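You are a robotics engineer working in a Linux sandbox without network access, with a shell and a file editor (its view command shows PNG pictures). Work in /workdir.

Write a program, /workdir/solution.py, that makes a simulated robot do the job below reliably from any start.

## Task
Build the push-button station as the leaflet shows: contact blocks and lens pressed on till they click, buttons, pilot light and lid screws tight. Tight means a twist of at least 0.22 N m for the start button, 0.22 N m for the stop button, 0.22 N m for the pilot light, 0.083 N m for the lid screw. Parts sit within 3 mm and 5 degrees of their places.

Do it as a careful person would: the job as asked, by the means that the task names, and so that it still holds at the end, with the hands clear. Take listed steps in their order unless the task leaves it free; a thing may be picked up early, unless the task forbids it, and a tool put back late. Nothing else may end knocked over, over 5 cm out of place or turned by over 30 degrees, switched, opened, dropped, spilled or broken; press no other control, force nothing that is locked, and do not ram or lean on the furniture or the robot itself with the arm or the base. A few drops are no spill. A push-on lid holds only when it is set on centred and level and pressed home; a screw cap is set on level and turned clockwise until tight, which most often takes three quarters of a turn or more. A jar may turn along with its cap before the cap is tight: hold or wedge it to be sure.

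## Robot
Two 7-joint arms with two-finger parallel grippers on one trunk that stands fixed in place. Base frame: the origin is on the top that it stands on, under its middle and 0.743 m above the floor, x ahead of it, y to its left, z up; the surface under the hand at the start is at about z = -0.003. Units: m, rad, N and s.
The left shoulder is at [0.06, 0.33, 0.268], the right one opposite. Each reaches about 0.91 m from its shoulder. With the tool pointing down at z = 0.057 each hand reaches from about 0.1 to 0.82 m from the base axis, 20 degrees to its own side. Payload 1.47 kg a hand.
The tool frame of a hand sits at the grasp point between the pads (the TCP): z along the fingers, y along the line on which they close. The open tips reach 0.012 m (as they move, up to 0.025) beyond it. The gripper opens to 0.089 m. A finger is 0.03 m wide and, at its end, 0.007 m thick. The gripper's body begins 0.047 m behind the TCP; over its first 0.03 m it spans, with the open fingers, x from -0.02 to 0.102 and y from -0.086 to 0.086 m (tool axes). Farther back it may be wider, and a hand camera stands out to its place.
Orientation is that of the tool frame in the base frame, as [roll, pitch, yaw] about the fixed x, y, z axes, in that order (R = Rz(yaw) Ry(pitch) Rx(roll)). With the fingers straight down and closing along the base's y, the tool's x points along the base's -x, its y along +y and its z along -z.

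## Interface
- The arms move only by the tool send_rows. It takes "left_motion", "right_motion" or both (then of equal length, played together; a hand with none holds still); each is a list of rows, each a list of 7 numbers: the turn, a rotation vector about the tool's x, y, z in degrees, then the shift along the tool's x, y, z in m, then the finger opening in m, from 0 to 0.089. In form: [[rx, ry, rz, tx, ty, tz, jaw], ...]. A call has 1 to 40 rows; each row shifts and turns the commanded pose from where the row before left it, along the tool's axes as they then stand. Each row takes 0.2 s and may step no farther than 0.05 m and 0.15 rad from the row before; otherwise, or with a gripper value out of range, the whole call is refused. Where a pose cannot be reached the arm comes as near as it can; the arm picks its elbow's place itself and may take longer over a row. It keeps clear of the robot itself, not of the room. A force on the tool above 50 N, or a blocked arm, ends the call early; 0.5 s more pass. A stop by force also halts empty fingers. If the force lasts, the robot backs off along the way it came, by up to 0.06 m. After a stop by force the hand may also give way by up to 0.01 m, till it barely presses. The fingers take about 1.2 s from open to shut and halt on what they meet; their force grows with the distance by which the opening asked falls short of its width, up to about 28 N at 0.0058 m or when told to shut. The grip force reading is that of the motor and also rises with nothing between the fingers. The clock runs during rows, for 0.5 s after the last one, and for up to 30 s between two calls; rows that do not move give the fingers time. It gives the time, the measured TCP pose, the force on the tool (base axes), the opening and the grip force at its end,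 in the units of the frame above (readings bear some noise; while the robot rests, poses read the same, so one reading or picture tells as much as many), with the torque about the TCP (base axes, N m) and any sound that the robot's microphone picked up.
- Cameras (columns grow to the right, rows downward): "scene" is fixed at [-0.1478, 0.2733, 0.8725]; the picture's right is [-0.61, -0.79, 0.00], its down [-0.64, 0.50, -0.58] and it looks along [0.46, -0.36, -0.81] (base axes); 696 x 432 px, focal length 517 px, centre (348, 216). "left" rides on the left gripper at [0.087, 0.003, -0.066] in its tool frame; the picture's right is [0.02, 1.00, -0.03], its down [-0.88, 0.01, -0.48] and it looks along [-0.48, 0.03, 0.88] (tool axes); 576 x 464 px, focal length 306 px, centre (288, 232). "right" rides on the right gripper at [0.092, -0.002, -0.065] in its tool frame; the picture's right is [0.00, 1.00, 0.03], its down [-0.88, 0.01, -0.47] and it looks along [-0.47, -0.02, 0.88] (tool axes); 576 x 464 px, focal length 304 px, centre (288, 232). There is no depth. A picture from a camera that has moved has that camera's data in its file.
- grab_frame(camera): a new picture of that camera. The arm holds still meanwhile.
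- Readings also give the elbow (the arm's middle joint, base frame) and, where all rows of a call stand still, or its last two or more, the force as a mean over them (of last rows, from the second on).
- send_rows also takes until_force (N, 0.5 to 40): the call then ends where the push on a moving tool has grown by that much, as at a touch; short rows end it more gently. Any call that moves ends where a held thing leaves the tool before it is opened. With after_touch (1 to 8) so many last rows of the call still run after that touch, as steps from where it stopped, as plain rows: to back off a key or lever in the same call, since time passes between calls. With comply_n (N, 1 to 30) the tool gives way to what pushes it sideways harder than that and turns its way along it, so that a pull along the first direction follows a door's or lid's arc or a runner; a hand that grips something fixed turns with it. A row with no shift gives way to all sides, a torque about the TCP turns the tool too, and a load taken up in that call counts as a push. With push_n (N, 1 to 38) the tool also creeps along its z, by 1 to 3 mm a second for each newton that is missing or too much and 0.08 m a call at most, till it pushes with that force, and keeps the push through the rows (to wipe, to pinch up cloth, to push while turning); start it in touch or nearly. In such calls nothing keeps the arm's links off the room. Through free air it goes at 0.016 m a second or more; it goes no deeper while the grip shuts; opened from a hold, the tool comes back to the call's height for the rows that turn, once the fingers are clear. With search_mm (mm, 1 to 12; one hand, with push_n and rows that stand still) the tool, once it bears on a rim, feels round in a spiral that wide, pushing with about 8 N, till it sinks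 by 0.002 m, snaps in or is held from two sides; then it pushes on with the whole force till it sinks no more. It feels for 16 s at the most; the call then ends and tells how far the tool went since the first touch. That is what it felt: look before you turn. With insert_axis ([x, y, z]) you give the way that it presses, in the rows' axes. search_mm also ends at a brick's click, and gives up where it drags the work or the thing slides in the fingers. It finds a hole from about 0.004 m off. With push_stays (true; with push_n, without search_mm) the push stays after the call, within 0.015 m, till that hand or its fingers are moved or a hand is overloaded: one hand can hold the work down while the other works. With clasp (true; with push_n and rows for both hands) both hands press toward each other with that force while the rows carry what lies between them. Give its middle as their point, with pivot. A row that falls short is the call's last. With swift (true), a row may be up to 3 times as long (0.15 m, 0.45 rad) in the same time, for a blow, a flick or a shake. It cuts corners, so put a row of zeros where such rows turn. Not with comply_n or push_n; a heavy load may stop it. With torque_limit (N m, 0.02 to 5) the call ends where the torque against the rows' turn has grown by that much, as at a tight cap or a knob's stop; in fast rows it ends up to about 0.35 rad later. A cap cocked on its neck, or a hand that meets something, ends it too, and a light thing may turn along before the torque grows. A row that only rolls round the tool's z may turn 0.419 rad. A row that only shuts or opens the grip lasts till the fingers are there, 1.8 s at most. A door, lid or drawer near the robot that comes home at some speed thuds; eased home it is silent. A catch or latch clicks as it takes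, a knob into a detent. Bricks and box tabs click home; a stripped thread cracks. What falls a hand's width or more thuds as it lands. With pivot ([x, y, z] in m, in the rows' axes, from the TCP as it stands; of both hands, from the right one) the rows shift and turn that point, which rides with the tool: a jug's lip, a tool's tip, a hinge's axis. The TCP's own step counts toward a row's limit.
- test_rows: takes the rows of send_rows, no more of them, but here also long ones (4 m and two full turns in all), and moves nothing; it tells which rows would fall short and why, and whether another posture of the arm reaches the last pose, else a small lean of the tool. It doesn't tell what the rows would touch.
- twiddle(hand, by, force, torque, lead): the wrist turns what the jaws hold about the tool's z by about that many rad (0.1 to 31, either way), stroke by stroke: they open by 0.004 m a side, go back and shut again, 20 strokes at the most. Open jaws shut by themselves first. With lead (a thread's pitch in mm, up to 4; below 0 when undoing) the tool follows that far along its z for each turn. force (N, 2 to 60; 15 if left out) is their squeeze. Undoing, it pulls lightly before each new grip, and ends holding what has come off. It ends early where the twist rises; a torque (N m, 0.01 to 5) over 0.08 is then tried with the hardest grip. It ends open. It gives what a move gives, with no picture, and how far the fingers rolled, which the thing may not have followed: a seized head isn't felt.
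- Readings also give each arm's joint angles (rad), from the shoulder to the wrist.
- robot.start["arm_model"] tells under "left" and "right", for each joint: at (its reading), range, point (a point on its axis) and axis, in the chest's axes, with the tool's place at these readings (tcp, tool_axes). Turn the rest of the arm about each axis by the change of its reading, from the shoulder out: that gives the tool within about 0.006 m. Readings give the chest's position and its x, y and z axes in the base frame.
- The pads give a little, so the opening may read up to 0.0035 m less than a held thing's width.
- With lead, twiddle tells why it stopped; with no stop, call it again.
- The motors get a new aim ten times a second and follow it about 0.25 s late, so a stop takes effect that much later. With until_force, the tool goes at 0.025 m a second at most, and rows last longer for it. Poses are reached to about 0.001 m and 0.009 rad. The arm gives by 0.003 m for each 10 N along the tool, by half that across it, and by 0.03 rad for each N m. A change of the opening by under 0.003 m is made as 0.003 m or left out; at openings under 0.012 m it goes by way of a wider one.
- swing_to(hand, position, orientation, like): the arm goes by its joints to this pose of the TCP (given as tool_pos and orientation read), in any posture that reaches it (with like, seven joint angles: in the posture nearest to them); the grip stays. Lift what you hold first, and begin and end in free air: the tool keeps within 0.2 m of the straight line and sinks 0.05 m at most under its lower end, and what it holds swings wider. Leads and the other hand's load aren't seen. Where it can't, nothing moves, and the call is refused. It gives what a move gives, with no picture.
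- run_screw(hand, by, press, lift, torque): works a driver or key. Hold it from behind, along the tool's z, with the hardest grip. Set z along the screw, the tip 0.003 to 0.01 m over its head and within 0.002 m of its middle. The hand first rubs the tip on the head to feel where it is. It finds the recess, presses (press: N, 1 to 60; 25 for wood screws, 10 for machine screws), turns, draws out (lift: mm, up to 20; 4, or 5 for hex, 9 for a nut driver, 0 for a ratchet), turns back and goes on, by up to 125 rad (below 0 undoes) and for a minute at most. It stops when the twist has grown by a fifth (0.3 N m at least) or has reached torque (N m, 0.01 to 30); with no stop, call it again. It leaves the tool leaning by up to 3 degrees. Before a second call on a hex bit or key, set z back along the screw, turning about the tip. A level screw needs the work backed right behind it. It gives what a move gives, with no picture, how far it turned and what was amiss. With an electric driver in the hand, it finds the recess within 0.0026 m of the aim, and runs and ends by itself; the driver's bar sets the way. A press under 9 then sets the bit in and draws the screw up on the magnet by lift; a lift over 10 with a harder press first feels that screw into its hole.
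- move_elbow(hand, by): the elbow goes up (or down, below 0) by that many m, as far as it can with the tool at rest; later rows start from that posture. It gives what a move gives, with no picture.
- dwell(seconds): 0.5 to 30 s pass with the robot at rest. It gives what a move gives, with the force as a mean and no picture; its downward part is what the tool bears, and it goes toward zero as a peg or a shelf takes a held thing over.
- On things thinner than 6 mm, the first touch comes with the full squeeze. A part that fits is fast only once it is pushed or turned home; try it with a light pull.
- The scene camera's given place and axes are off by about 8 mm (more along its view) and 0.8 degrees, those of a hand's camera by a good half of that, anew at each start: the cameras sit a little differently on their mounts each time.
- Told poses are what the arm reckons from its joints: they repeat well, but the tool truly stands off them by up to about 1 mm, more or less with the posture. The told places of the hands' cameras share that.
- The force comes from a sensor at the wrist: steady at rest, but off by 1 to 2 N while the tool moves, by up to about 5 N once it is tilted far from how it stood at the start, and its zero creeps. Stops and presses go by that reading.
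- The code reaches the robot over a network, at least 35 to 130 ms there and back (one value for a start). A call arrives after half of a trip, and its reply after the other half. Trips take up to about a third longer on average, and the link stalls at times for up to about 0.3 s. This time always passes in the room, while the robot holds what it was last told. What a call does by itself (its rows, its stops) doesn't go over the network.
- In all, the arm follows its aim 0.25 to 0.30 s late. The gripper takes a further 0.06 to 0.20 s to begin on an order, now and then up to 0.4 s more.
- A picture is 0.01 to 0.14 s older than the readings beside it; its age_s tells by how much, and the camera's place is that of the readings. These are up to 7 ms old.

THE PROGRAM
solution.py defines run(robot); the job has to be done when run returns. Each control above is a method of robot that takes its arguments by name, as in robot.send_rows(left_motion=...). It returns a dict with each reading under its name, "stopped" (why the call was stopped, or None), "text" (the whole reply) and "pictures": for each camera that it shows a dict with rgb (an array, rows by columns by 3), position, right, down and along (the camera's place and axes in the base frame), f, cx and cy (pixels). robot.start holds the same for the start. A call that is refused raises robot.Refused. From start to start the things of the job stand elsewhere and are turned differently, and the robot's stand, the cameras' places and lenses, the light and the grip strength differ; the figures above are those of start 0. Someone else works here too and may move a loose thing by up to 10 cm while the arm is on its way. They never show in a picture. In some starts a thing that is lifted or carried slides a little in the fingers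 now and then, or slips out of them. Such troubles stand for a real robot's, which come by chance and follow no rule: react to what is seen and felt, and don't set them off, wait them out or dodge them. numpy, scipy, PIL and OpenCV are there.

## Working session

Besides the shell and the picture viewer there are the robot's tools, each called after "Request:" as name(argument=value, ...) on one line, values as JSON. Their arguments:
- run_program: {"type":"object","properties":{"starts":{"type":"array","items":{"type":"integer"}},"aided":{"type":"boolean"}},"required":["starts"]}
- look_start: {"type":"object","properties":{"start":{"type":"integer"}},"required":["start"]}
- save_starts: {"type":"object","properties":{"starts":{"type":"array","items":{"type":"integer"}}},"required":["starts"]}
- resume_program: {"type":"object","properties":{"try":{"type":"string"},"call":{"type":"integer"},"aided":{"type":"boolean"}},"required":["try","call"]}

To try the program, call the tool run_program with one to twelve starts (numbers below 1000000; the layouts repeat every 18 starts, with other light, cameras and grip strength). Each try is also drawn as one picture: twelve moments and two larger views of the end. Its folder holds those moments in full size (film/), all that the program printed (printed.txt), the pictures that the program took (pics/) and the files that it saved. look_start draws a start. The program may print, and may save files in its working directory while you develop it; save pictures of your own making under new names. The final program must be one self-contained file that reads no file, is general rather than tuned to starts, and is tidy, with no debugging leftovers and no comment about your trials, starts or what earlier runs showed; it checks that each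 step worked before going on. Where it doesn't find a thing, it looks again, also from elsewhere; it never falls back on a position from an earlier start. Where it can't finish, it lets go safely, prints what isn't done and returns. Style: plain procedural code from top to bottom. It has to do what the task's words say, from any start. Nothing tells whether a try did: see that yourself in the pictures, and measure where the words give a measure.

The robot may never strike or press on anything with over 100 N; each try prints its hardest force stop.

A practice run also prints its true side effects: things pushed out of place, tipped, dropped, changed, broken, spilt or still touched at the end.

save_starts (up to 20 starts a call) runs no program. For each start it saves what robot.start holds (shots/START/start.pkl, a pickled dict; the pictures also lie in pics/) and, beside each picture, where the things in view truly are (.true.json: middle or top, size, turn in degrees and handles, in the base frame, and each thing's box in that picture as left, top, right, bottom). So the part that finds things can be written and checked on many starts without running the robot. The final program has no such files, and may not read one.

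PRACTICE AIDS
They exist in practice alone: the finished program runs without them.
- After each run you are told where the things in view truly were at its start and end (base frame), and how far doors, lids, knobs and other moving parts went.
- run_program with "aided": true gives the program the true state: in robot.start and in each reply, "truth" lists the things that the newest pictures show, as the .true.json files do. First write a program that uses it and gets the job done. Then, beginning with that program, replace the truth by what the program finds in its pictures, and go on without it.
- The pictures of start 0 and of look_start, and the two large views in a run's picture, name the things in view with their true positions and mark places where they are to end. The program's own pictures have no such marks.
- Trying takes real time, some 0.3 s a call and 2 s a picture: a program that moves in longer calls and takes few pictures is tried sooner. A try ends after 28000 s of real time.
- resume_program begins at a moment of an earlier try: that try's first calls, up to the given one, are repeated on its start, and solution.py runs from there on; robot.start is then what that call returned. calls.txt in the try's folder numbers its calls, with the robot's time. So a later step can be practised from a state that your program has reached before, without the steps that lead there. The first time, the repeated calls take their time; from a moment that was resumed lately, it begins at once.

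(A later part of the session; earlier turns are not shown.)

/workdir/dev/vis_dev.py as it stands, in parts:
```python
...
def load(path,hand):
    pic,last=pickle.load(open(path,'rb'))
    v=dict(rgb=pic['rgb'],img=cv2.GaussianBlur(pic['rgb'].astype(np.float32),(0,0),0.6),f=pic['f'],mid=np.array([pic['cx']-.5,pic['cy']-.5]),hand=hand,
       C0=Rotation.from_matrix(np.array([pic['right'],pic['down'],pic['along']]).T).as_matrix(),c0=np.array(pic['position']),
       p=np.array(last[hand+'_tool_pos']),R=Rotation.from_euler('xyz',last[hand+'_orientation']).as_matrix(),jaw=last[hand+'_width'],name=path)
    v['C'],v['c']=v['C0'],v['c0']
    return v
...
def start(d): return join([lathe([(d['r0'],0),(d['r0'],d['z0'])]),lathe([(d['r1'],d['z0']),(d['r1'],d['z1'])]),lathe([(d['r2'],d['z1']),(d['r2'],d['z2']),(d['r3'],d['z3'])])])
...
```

View /workdir/start0/pics/000_scene.png

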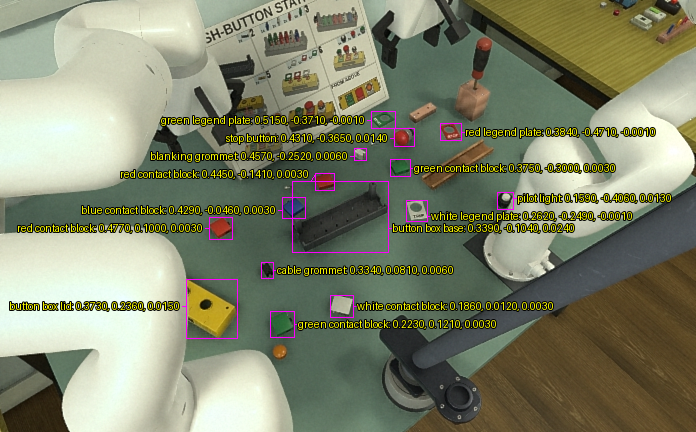

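```bash
cd /workdir; ls v runs runs/004_start0 shots/0 shots/0/pics start0 start0/pics; cat shots/0/pics/000_scene.true.json | head -c 3500; cat dev/mont.py
```

```text
runs:
002_start1
003_start0
004_start0
005_start0
006_start14
006_start4

runs/004_start0:
L0.pkl
L0.png
L1.pkl
L1.png
L2.pkl
L2.png
L3.pkl
L3.png
L4.pkl
L4.png
L5.pkl
L5.png
L6.pkl
L6.png
b0.pkl
b0.png
b1.pkl
b1.png
b2.pkl
b2.png
b3.pkl
b3.png
b4.pkl
b4.png
b5.pkl
b5.png
b6.pkl
b6.png
calls.txt
film
film.png
k0.pkl
k0.png
k1.pkl
k1.png
k2.pkl
k2.png
k3.pkl
k3.png
k4.pkl
k4.png
k5.pkl
k5.png
pics
printed.txt
solution.py

shots/0:
pics
start.pkl

shots/0/pics:
000_left.json
000_left.png
000_left.true.json
000_right.json
000_right.png
000_right.true.json
000_scene.json
000_scene.png
000_scene.true.json

start0:
pics

start0/pics:
000_left.json
000_left.png
000_right.json
000_right.png
000_scene.json
000_scene.png

v:
a.png
a0.png
a1.png
b.png
m0.png
m1.png
m2.png
{"time_s": 0.0, "things": [{"name": "button box base", "centre": [0.339, -0.104, 0.024], "size": [0.195, 0.057, 0.054], "yaw": -98.0, "tilt": 0, "foot_top_z": [-0.003, 0.051], "box": [292, 181, 388, 252]}, {"name": "cable grommet", "centre": [0.334, 0.081, 0.006], "size": [0.014, 0.023, 0.017], "yaw": -97.0, "tilt": 0, "foot_top_z": [-0.003, 0.015], "box": [261, 262, 273, 278]}, {"name": "blanking grommet", "centre": [0.457, -0.252, 0.006], "size": [0.014, 0.023, 0.017], "yaw": -76.0, "tilt": 0, "foot_top_z": [-0.003, 0.015], "box": [354, 148, 366, 160]}, {"name": "button box lid", "centre": [0.373, 0.236, 0.015], "size": [0.195, 0.057, 0.036], "yaw": -158.0, "tilt": 0, "foot_top_z": [-0.003, 0.033], "box": [186, 279, 237, 338]}, {"name": "green legend plate", "centre": [0.515, -0.371, -0.001], "size": [0.035, 0.047, 0.004], "yaw": 177.0, "tilt":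 0, "foot_top_z": [-0.003, 0.001], "box": [371, 111, 395, 128]}, {"name": "red legend plate", "centre": [0.384, -0.471, -0.001], "size": [0.035, 0.047, 0.004], "yaw": -113.0, "tilt": 0, "foot_top_z": [-0.003, 0.001], "box": [440, 123, 461, 140]}, {"name": "white legend plate", "centre": [0.262, -0.249, -0.001], "size": [0.035, 0.047, 0.004], "yaw": -119.0, "tilt": 0, "foot_top_z": [-0.003, 0.001], "box": [406, 200, 427, 221]}, {"name": "green contact block", "centre": [0.375, -0.3, 0.003], "size": [0.011, 0.035, 0.036], "yaw": 163.0, "tilt": 90, "foot_top_z": [-0.003, 0.009], "box": [390, 159, 410, 176]}, {"name": "green contact block", "centre": [0.223, 0.121, 0.003], "size": [0.011, 0.035, 0.036], "yaw": 79.0, "tilt": 90, "foot_top_z": [-0.003, 0.009], "box": [270, 311, 294, 337]}, {"name": "red contact block", "centre": [0.477, 0.1, 0.003], "size": [0.011, 0.035, 0.036], "yaw": 89.0, "tilt": 90, "foot_top_z": [-0.003, 0.009], "box": [209, 217, 232, 239]}, {"name": "red contact block", "centre": [0.445, -0.141, 0.003], "size": [0.011, 0.035, 0.036], "yaw": 160.0, "tilt": 90, "foot_top_z": [-0.003, 0.009], "box": [315, 173, 334, 190]}, {"name": "white contact block", "centre": [0.186, 0.012, 0.003], "size": [0.011, 0.035, 0.036], "yaw": 127.0, "tilt": 90, "foot_top_z": [-0.003, 0.009], "box": [330, 295, 353, 317]}, {"name": "blue contact block", "centre": [0.429, -0.046, 0.003], "size": [0.011, 0.035, 0.036], "yaw": -178.0, "tilt": 90, "foot_top_z": [-0.003, 0.009], "box": [282, 197, 305, 218]}, {"name": "start button", "centre": [0.209, -0.556, 0.013], "size": [0.03, 0.03, 0.031], "yaw": -30.0, "tilt": 0, "foot_top_z": [-0.003, 0.028]}, {"name": "stop button", "centre": [0.431, -0.365, 0.014], "size": [0.037, 0.037, 0.047], "yaw": -80.0, "tilt": 80, "foot_top_z": [-0.009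, 0.037], "box": [394, 128, 414, 146]}, {"name": "pilot light", "centre": [0.159, -0.406, 0.013], "size": [0.03, 0.03, 0.032], "yaw": 155.0, "tilt": 0, "foot_top_z": [-0.003, 0.03], "box": [497, 192, 513, 209]}]}import sys,cv2,numpy as np
# usage: mont.py out cols scale crop(x0,y0,x1,y1|-) rot files...
out,cols,scale,crop,rot=sys.argv[1],int(sys.argv[2]),float(sys.argv[3]),sys.argv[4],sys.argv[5]
ims=[]
for f in sys.argv[6:]:
    im=cv2.imread(f)
    if crop!='-':
        x0,y0,x1,y1=map(int,crop.split(',')); im=im[y0:y1,x0:x1]
    if 'r' in rot: im=cv2.rotate(im,cv2.ROTATE_180)
    if 'g' in rot: im=(255*(im/255.)**0.6).astype(np.uint8)
    im=cv2.resize(im,None,fx=scale,fy=scale,interpolation=cv2.INTER_CUBIC if scale>1 else cv2.INTER_AREA)
    cv2.putText(im,f.split('/')[-1][:-4],(3,14),0,0.5,(0,255,255),1); ims.append(im)
H=max(i.shape[0] for i in ims);W=max(i.shape[1] for i in ims)
ims=[cv2.copyMakeBorder(i,0,H-i.shape[0],0,W-i.shape[1],0) for i in ims]
while len(ims)%cols: ims.append(np.zeros_like(ims[0]))
cv2.imwrite('/workdir/v/'+out+'.png',np.vstack([np.hstack(ims[i:i+cols]) for i in range(0,len(ims),cols)]))
```

```bash
cd /workdir; ls runs/005_start0/*.png | xargs -n1 basename | tr '\n' ' '; python dev/mont.py a 3 0.8 - x runs/004_start0/k[0-5].png; python dev/mont.py b 3 0.8 - r runs/004_start0/L[0-5].png
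```

```text
d0.png d1.png e0.png f0.png f1.png f2.png f2l.png f3.png f4.png f4l.png film.png g0.png g1.png g2.png g3.png k0.png k1.png l0.png l1.png l2.png l3.png n0.png n1.png p0.png s0.png s1.png s2.png t0.png t1.png w0.png w1.png w2.png 
```

```bash
cd /workdir; python dev/mont.py a 4 0.62 - x runs/005_start0/{d0,d1,e0,g0,g1,n0,n1,p0,s0,s1,s2,t0,t1,w0,w1,w2}.png
```

```text
(no output)
```

View /workdir/v/b.png

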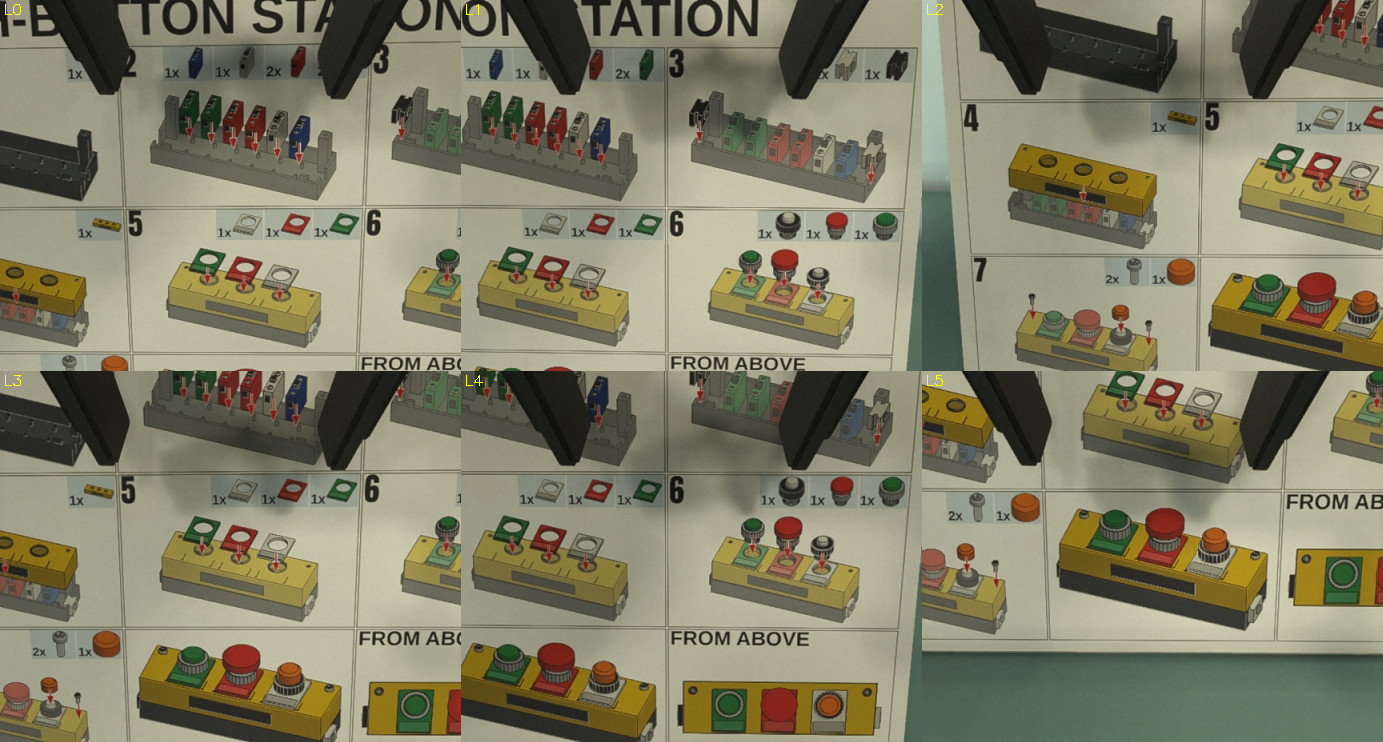

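View /workdir/v/a.png

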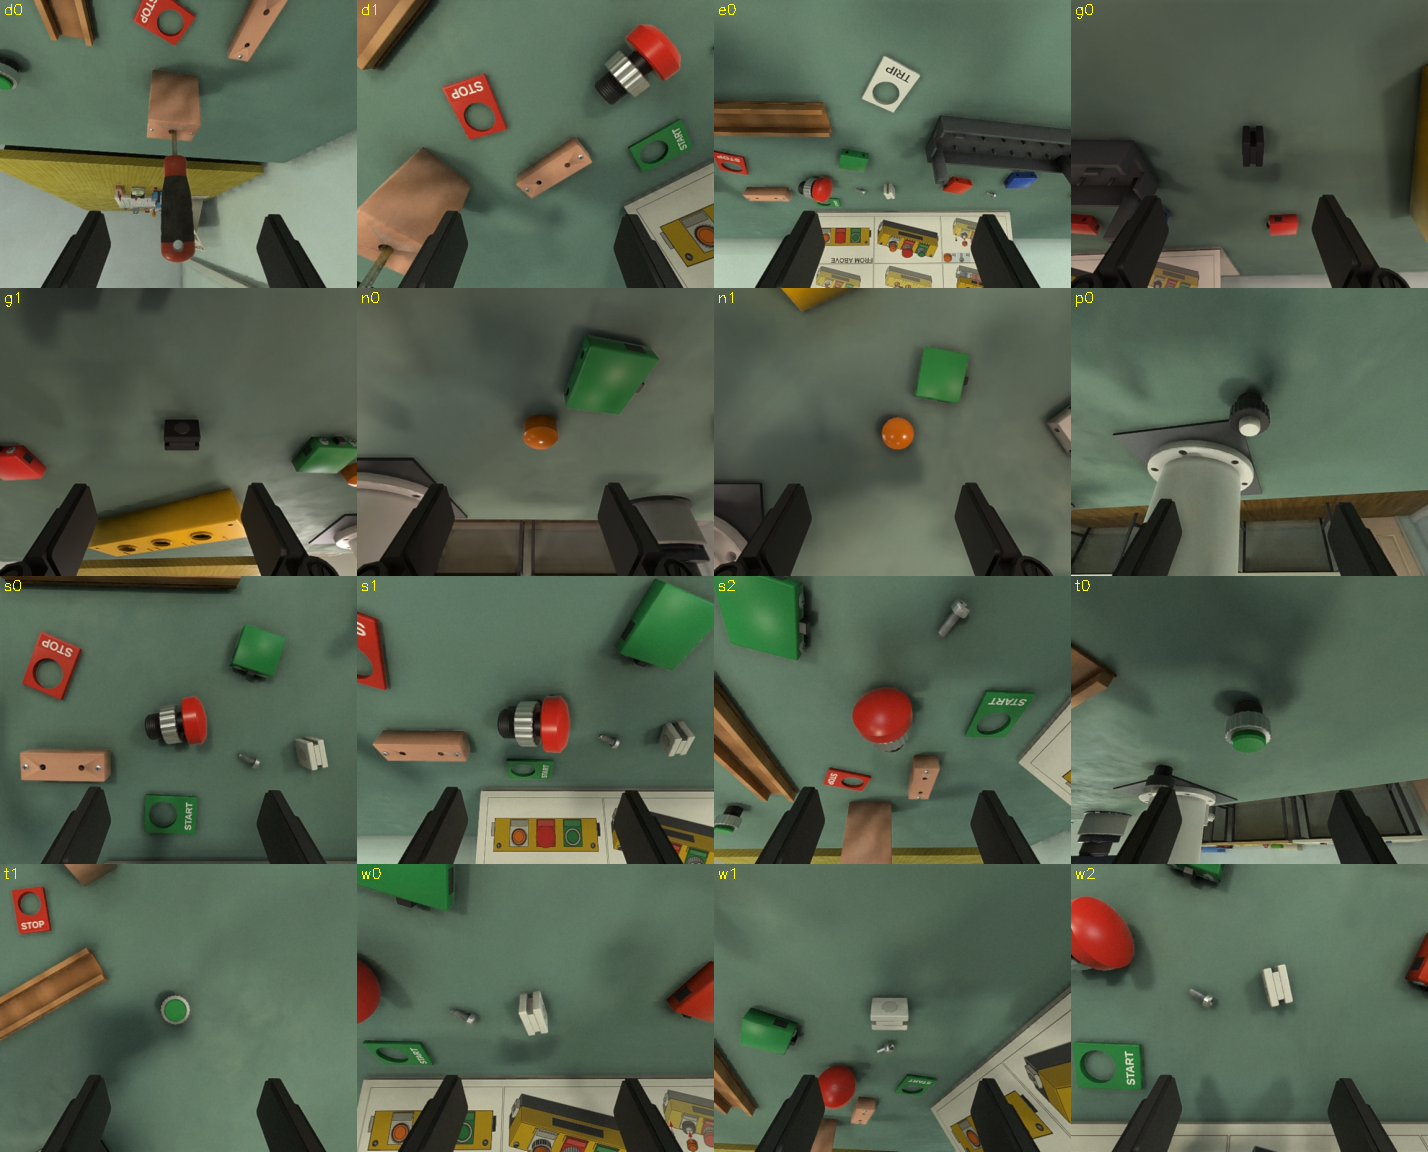

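```bash
cd /workdir; python -c "
import pickle,numpy as np
s=pickle.load(open('shots/0/start.pkl','rb'))
print(s.keys())
for h in ('left','right'):
    m=s['arm_model'][h]
    for k,v in m.items(): print(h,k,v)
print(s['text'][:1500])
"; head -30 runs/006_start4/calls.txt; tail -40 runs/006_start4/printed.txt | cut -c1-250
```

```text
dict_keys(['stopped', 'text', 'clock', 'left_tool_pos', 'left_orientation', 'left_force', 'left_wrist_torque', 'left_width', 'left_grasp_force', 'left_joint angles', 'left_elbow', 'right_tool_pos', 'right_orientation', 'right_force', 'right_wrist_torque', 'right_width', 'right_grasp_force', 'right_joint angles', 'right_elbow', 'chest position', 'chest axes', 'pictures', 'arm_model'])
left at [0.42918, -0.04241, 0.12374, 1.94936, 0.00576, 1.23534, -2.59112]
left range [[-3.05433, 3.05433], [-2.02458, 2.05949], [-3.05433, 3.05433], [-0.05236, 3.15905], [-3.05433, 3.05433], [-1.65806, 3.10669], [-3.05433, 3.05433]]
left point [[0.06, 0.33, 0.0], [0.06, 0.33, 0.0], [0.0487, 0.3352, 0.2928], [0.0933, 0.3076, 0.295], [0.3903, 0.1246, 0.255], [0.3903, 0.1246, 0.255], [0.455, 0.0848, 0.158]]
left axis [[0.0, 0.0, -1.0], [0.4161, 0.9093, 0.0], [0.0386, -0.0176, -0.9991], [0.5251, 0.851, 0.0052], [-0.8042, 0.4942, 0.3302], [0.5235, 0.852, -0.0001], [0.001, -0.0004, 1.0]]
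left slides [False, False, False, False, False, False, False]
left tcp [0.4549, 0.0849, 0.0082]
left tool_axes [[-1.0, 0.0005, 0.001], [0.0005, 1.0, 0.0004], [-0.001, 0.0004, -1.0]]
right at [1.07338, -0.75485, -0.61244, 2.23646, -0.40596, 1.56364, -2.53631]
right range [[-3.05433, 3.05433], [-2.02458, 2.05949], [-3.05433, 3.05433], [-0.05236, 3.15905], [-3.05433, 3.05433], [-1.65806, 3.10669], [-3.05433, 3.05433]]
right point [[0.06, -0.33, 0.0], [0.06, -0.33, 0.0], [-0.0358, -0.5064, 0.2135], [0.0057, -0.4933, 0.2429], [0.3054, -0.3235, 0.3111], [0.3054, -0.3235, 0.3111], [0.3678, -0.2805, 0.2139]]
right axis [[0.0, 0.0, 1.0], [-0.8788, 0.4772, 0.0], [-0.327, -0.6021, 0.7284], [-0.5193, 0.7585, 0.3938], [0.8229, 0.5681, -0.009], [-0.5681, 0.823, -0.0011], [-0.0009, -0.002, -1.0]]
right slides [False, False, False, False, False, False, False]
right tcp [0.3677, -0.2808, 0.0641]
right tool_axes [[-1.0, 0.001, 0.0009], [0.001, 1.0, -0.002], [-0.0009, -0.002, -1.0]]
clock: 0.0
left_tool_pos: [0.4548, 0.0847, 0.2759]
left_orientation: [3.142, -0.002, 3.14]
left_force: [0.0, 0.0, 0.0]
left_wrist_torque: [0.0, 0.0, 0.0]
left_width: 0.0888
left_grasp_force: 0.0
left_joint angles: [0.429, -0.042, 0.124, 1.95, 0.005, 1.236, -2.592]
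left_elbow: [0.0929, 0.308, 0.5629]
right_tool_pos: [0.3677, -0.2811, 0.3321]
right_orientation: [-3.14, -0.002, 3.14]
right_force: [0.0, 0.0, 0.0]
right_wrist_torque: [0.0, 0.0, 0.0]
right_width: 0.0888
right_grasp_force: 0.0
right_joint angles: [1.073, -0.754, -0.613, 2.236, -0.407, 1.564, -2.536]
right_elbow: [0.005, -0.4931, 0.5112]
chest position: [-0.0, -0.0, 0.2681]
chest axes: [[1.0, -0.0005, 0.0], [0.0005, 1.0, 0.0], [0.0, 0.0, 1.0]]
1 3.1 s swing_to
2 4.5 s swing_to
3 5.5 s send_rows
4 5.6 s grab_frame
5 6.6 s send_rows
6 9.2 s swing_to
7 10.2 s send_rows
8 10.3 s grab_frame
9 11.5 s send_rows
10 14.1 s swing_to
11 15.1 s send_rows
12 15.1 s grab_frame
13 16.2 s send_rows
14 18.8 s swing_to
15 19.8 s send_rows
16 19.8 s grab_frame
17 21.0 s send_rows
18 24.7 s swing_to
19 25.9 s send_rows
20 25.9 s grab_frame
21 27.2 s send_rows
22 29.6 s swing_to
23 30.7 s send_rows
24 30.7 s grab_frame
25 31.8 s send_rows
26 35.3 s swing_to
27 36.3 s send_rows
28 36.4 s grab_frame
29 37.4 s send_rows
30 40.6 s swing_to
go right [0.4021 0.146  0.1287] err [ 0.1 -0.2 -0.8] 0.35 None t 106.2 F [0.0, -0.1, 0.4] w 0.0888 [0.878, 0.433, 0.065, 1.785, 0.016, 0.843, -0.632]
go right [0.4022 0.1458 0.2   ] err [ 0.3 -0.2 -0.3] 0.0 None t 107.3 F [-0.4, 0.3, -0.3] w 0.0888 [0.867, 0.351, 0.077, 1.691, 0.014, 1.021, -0.627]
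swing right [0.382 0.154 0.2  ] err [-0.  -0.2 -0.3] 0.2 dt 3.9 q [ 1.2   0.55 -0.06  1.4  -0.42  1.41  2.06] dq [ 0.   -0.   -0.01  0.    0.01 -0.   -0.01] fkerr [ 0.5 -0.3 -0.2] None
go right [0.3822 0.154  0.0961] err [0.1 0.3 0.2] 0.28 None t 112.4 F [-0.3, 0.2, 0.1] w 0.0888 [1.206, 0.663, -0.073, 1.52, -0.443, 1.197, 2.152]
go right [0.3823 0.1543 0.2   ] err [ 0.  -0.5 -0.7] 0.23 None t 113.7 F [-0.5, 0.0, -0.6] w 0.0888 [1.211, 0.55, -0.07, 1.405, -0.422, 1.405, 2.059]
swing right [0.418 0.149 0.2  ] err [ 0.   0.5 -0.5] 0.19 dt 2.9 q [0.92 0.67 0.   1.14 0.01 1.53 0.14] dq [-0.01 -0.    0.01  0.   -0.01 -0.    0.01] fkerr [ 0.3 -0.6  0. ] None
go right [0.4183 0.1485 0.0989] err [-0.2  0.3  1.4] 0.32 None t 117.8 F [0.0, -0.5, 0.0] w 0.0888 [0.908, 0.735, 0.024, 1.326, -0.003, 1.286, 0.152]
go right [0.4181 0.1488 0.2   ] err [ 0.5 -0.9 -1.9] 0.73 None t 119.2 F [0.2, 0.7, -0.1] w 0.0888 [0.899, 0.67, 0.037, 1.15, -0.003, 1.529, 0.141]
swing right [0.388 0.115 0.2  ] err [-0.2 -0.1  0.4] 0.15 dt 4.3 q [ 0.94  0.16 -0.    1.99 -0.02  0.78 -2.97] dq [-0.07 -0.    0.07  0.   -0.02  0.    0.01] fkerr [-0.5  0.1 -0.5] None
go right [0.3877 0.1155 0.0989] err [ 0.4  0.5 -0.6] 0.12 None t 124.7 F [-0.4, 0.0, -0.1] w 0.0888 [0.911, 0.325, 0.03, 2.089, -0.052, 0.522, -2.944]
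go right [0.3881 0.116  0.2   ] err [-0.8 -1.2 -0.1] 0.06 None t 126.0 F [-0.7, -0.2, -0.3] w 0.0888 [0.883, 0.161, 0.063, 1.991, -0.04, 0.784, -2.957]
swing right [0.432 0.133 0.274] err [ 0.1 -0.6 -0.2] 0.22 dt 5.4 q [ 1.01  0.27 -0.03  1.63 -0.3   1.09  1.11] dq [-0.01  0.    0.01 -0.    0.    0.01 -0.  ] fkerr [ 0.   0.1 -0.4] None
go right [0.4321 0.1329 0.2741] err [0.2 0.6 0.1] 0.32 None t 132.2 F [-0.4, 0.1, -0.3] w 0.0888 [1.002, 0.267, -0.017, 1.635, -0.3, 1.087, 1.114]
swing right [ 0.286 -0.193  0.2  ] err [-0.4 -0.4 -0.6] 0.36 dt 2.3 q [ 0.59 -0.66  0.01  2.68 -0.06  1.18  2.2 ] dq [-0.03 -0.01  0.03  0.01  0.02 -0.   -0.01] fkerr [-0.2  0.1  0.3] None
go right [ 0.2859 -0.1926  0.1041] err [ 0.1 -0.3  0.4] 0.48 None t 135.7 F [-0.3, 0.3, 0.0] w 0.0888 [0.527, -0.469, 0.068, 2.861, -0.049, 0.819, 2.192]
go right [ 0.286  -0.1929  0.2   ] err [-0.4  0.1 -0.1] 0.32 None t 137.0 F [-0.3, 0.2, -0.2] w 0.0888 [0.543, -0.663, 0.051, 2.688, -0.038, 1.178, 2.169]
swing right [ 0.29  -0.187  0.2  ] err [-0.1 -0.2  0.3] 0.3 dt 2.6 q [ 0.59 -0.76  0.01  2.77 -0.06  1.07  0.63] dq [-0.01  0.    0.   -0.    0.01  0.   -0.01] fkerr [-0.1 -0.3 -0.5] None
go right [ 0.2896 -0.1871  0.1041] err [ 0.5  0.4 -0.7] 0.39 None t 140.8 F [-0.4, -0.2, 0.0] w 0.0888 [0.557, -0.553, 0.045, 2.953, -0.068, 0.677, 0.661]
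go right [ 0.2901 -0.1867  0.2   ] err [-0.7 -0.1  0.9] 0.29 None t 142.1 F [-0.1, 0.0, -0.3] w 0.0888 [0.564, -0.77, 0.04, 2.775, -0.042, 1.068, 0.627]
swing right [ 0.284 -0.183  0.2  ] err [ 0.1 -0.3 -0.4] 0.16 dt 2.7 q [ 0.54 -0.77 -0.02  2.77  0.07  1.08 -1.06] dq [ 0. -0. -0.  0. -0. -0.  0.] fkerr [-0.4 -0.2 -0.5] None
go right [ 0.2841 -0.1834  0.1041] err [-0.8  0.1  0.6] 0.16 None t 146.0 F [-0.4, 0.1, -0.4] w 0.0888 [0.564, -0.571, -0.026, 2.958, 0.082, 0.698, -1.087]
go right [ 0.2833 -0.1833  0.2   ] err [ 0.4  0.  -0.2] 0.18 None t 147.3 F [0.1, -0.1, 0.0] w 0.0888 [0.55, -0.77, -0.023, 2.775, 0.063, 1.079, -1.058]
swing right [ 0.256 -0.187  0.2  ] err [-0.1 -0.3 -0.5] 0.14 dt 3.2 q [ 0.86 -1.24  0.12  3.06 -0.33  1.04  1.05] dq [-0.02 -0.01  0.02  0.    0.03 -0.01 -0.02] fkerr [-0.   0.3  0.3] None
go right [ 0.2556 -0.1871  0.099 ] err [0.6 0.9 1.1] 0.07 None t 152.2 F [-0.2, -0.1, -0.5] w 0.0888 [1.819, -1.621, -1.096, 3.163, -1.569, 1.747, 1.796]
go right [ 0.2562 -0.1862  0.2   ] err [-0.8 -0.9 -0.3] 0.26 None t 153.5 F [0.0, 0.1, -0.6] w 0.0888 [2.026, -1.6, -0.634, 2.948, -1.131, 1.906, 1.791]
swing right [ 0.302 -0.203  0.2  ] err [0.2 0.3 0.1] 0.21 dt 2.7 q [ 0.37 -0.59 -0.03  2.64  0.18  1.2   1.06] dq [-0.02  0.    0.02 -0.    0.01  0.   -0.01] fkerr [-0.1 -0.  -0.3] None
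go right [ 0.3015 -0.2033  0.0919] err [-0.4 -0.5  0.6] 0.14 None t 157.4 F [-0.2, 0.2, 0.2] w 0.0888 [0.372, -0.365, -0.005, 2.824, 0.255, 0.801, 0.965]
go right [ 0.3011 -0.2038  0.2   ] err [ 0.1  0.4 -1. ] 0.33 None t 158.7 F [-0.1, 0.4, -0.1] w 0.0888 [0.335, -0.595, 0.005, 2.649, 0.197, 1.194, 1.045]
swing right [ 0.3   -0.171  0.2  ] err [-0.5 -0.  -0.5] 0.27 dt 2.2 q [ 0.62 -0.43  0.01  2.51 -0.05  1.26 -0.14] dq [ 0.   -0.   -0.01  0.    0.   -0.   -0.  ] fkerr [-0.1 -0.2  0.2] None
go right [ 0.3003 -0.1715  0.0919] err [ 0.5 -0.4  0.1] 0.46 None t 162.1 F [-0.1, 0.3, -0.2] w 0.0888 [0.604, -0.218, 0.014, 2.677, -0.068, 0.892, -0.115]
go right [ 0.3008 -0.1719  0.25  ] err [-0.5 -0.3  1.1] 0.52 None t 163.6 F [0.3, 0.2, 0.1] w 0.0888 [0.597, -0.475, 0.024, 2.396, -0.045, 1.417, -0.152]
swing right [ 0.3  -0.25  0.2 ] err [ 0.2 -0.7 -0.1] 0.49 dt 1.4 q [ 0.32 -0.78  0.    2.76 -0.    1.16  0.32] dq [-0.01 -0.    0.    0.    0.01 -0.   -0.01] fkerr [-0.1  0.3 -0.1] None
0.089 0.0888 165.8
0.07 0.0699 167.1
0.05 0.0499 168.4
0.035 0.0347 169.7
0.02 0.02 171.0
0.01 0.0099 172.3
0.0 0.0 173.6
real 113.92897129058838
```

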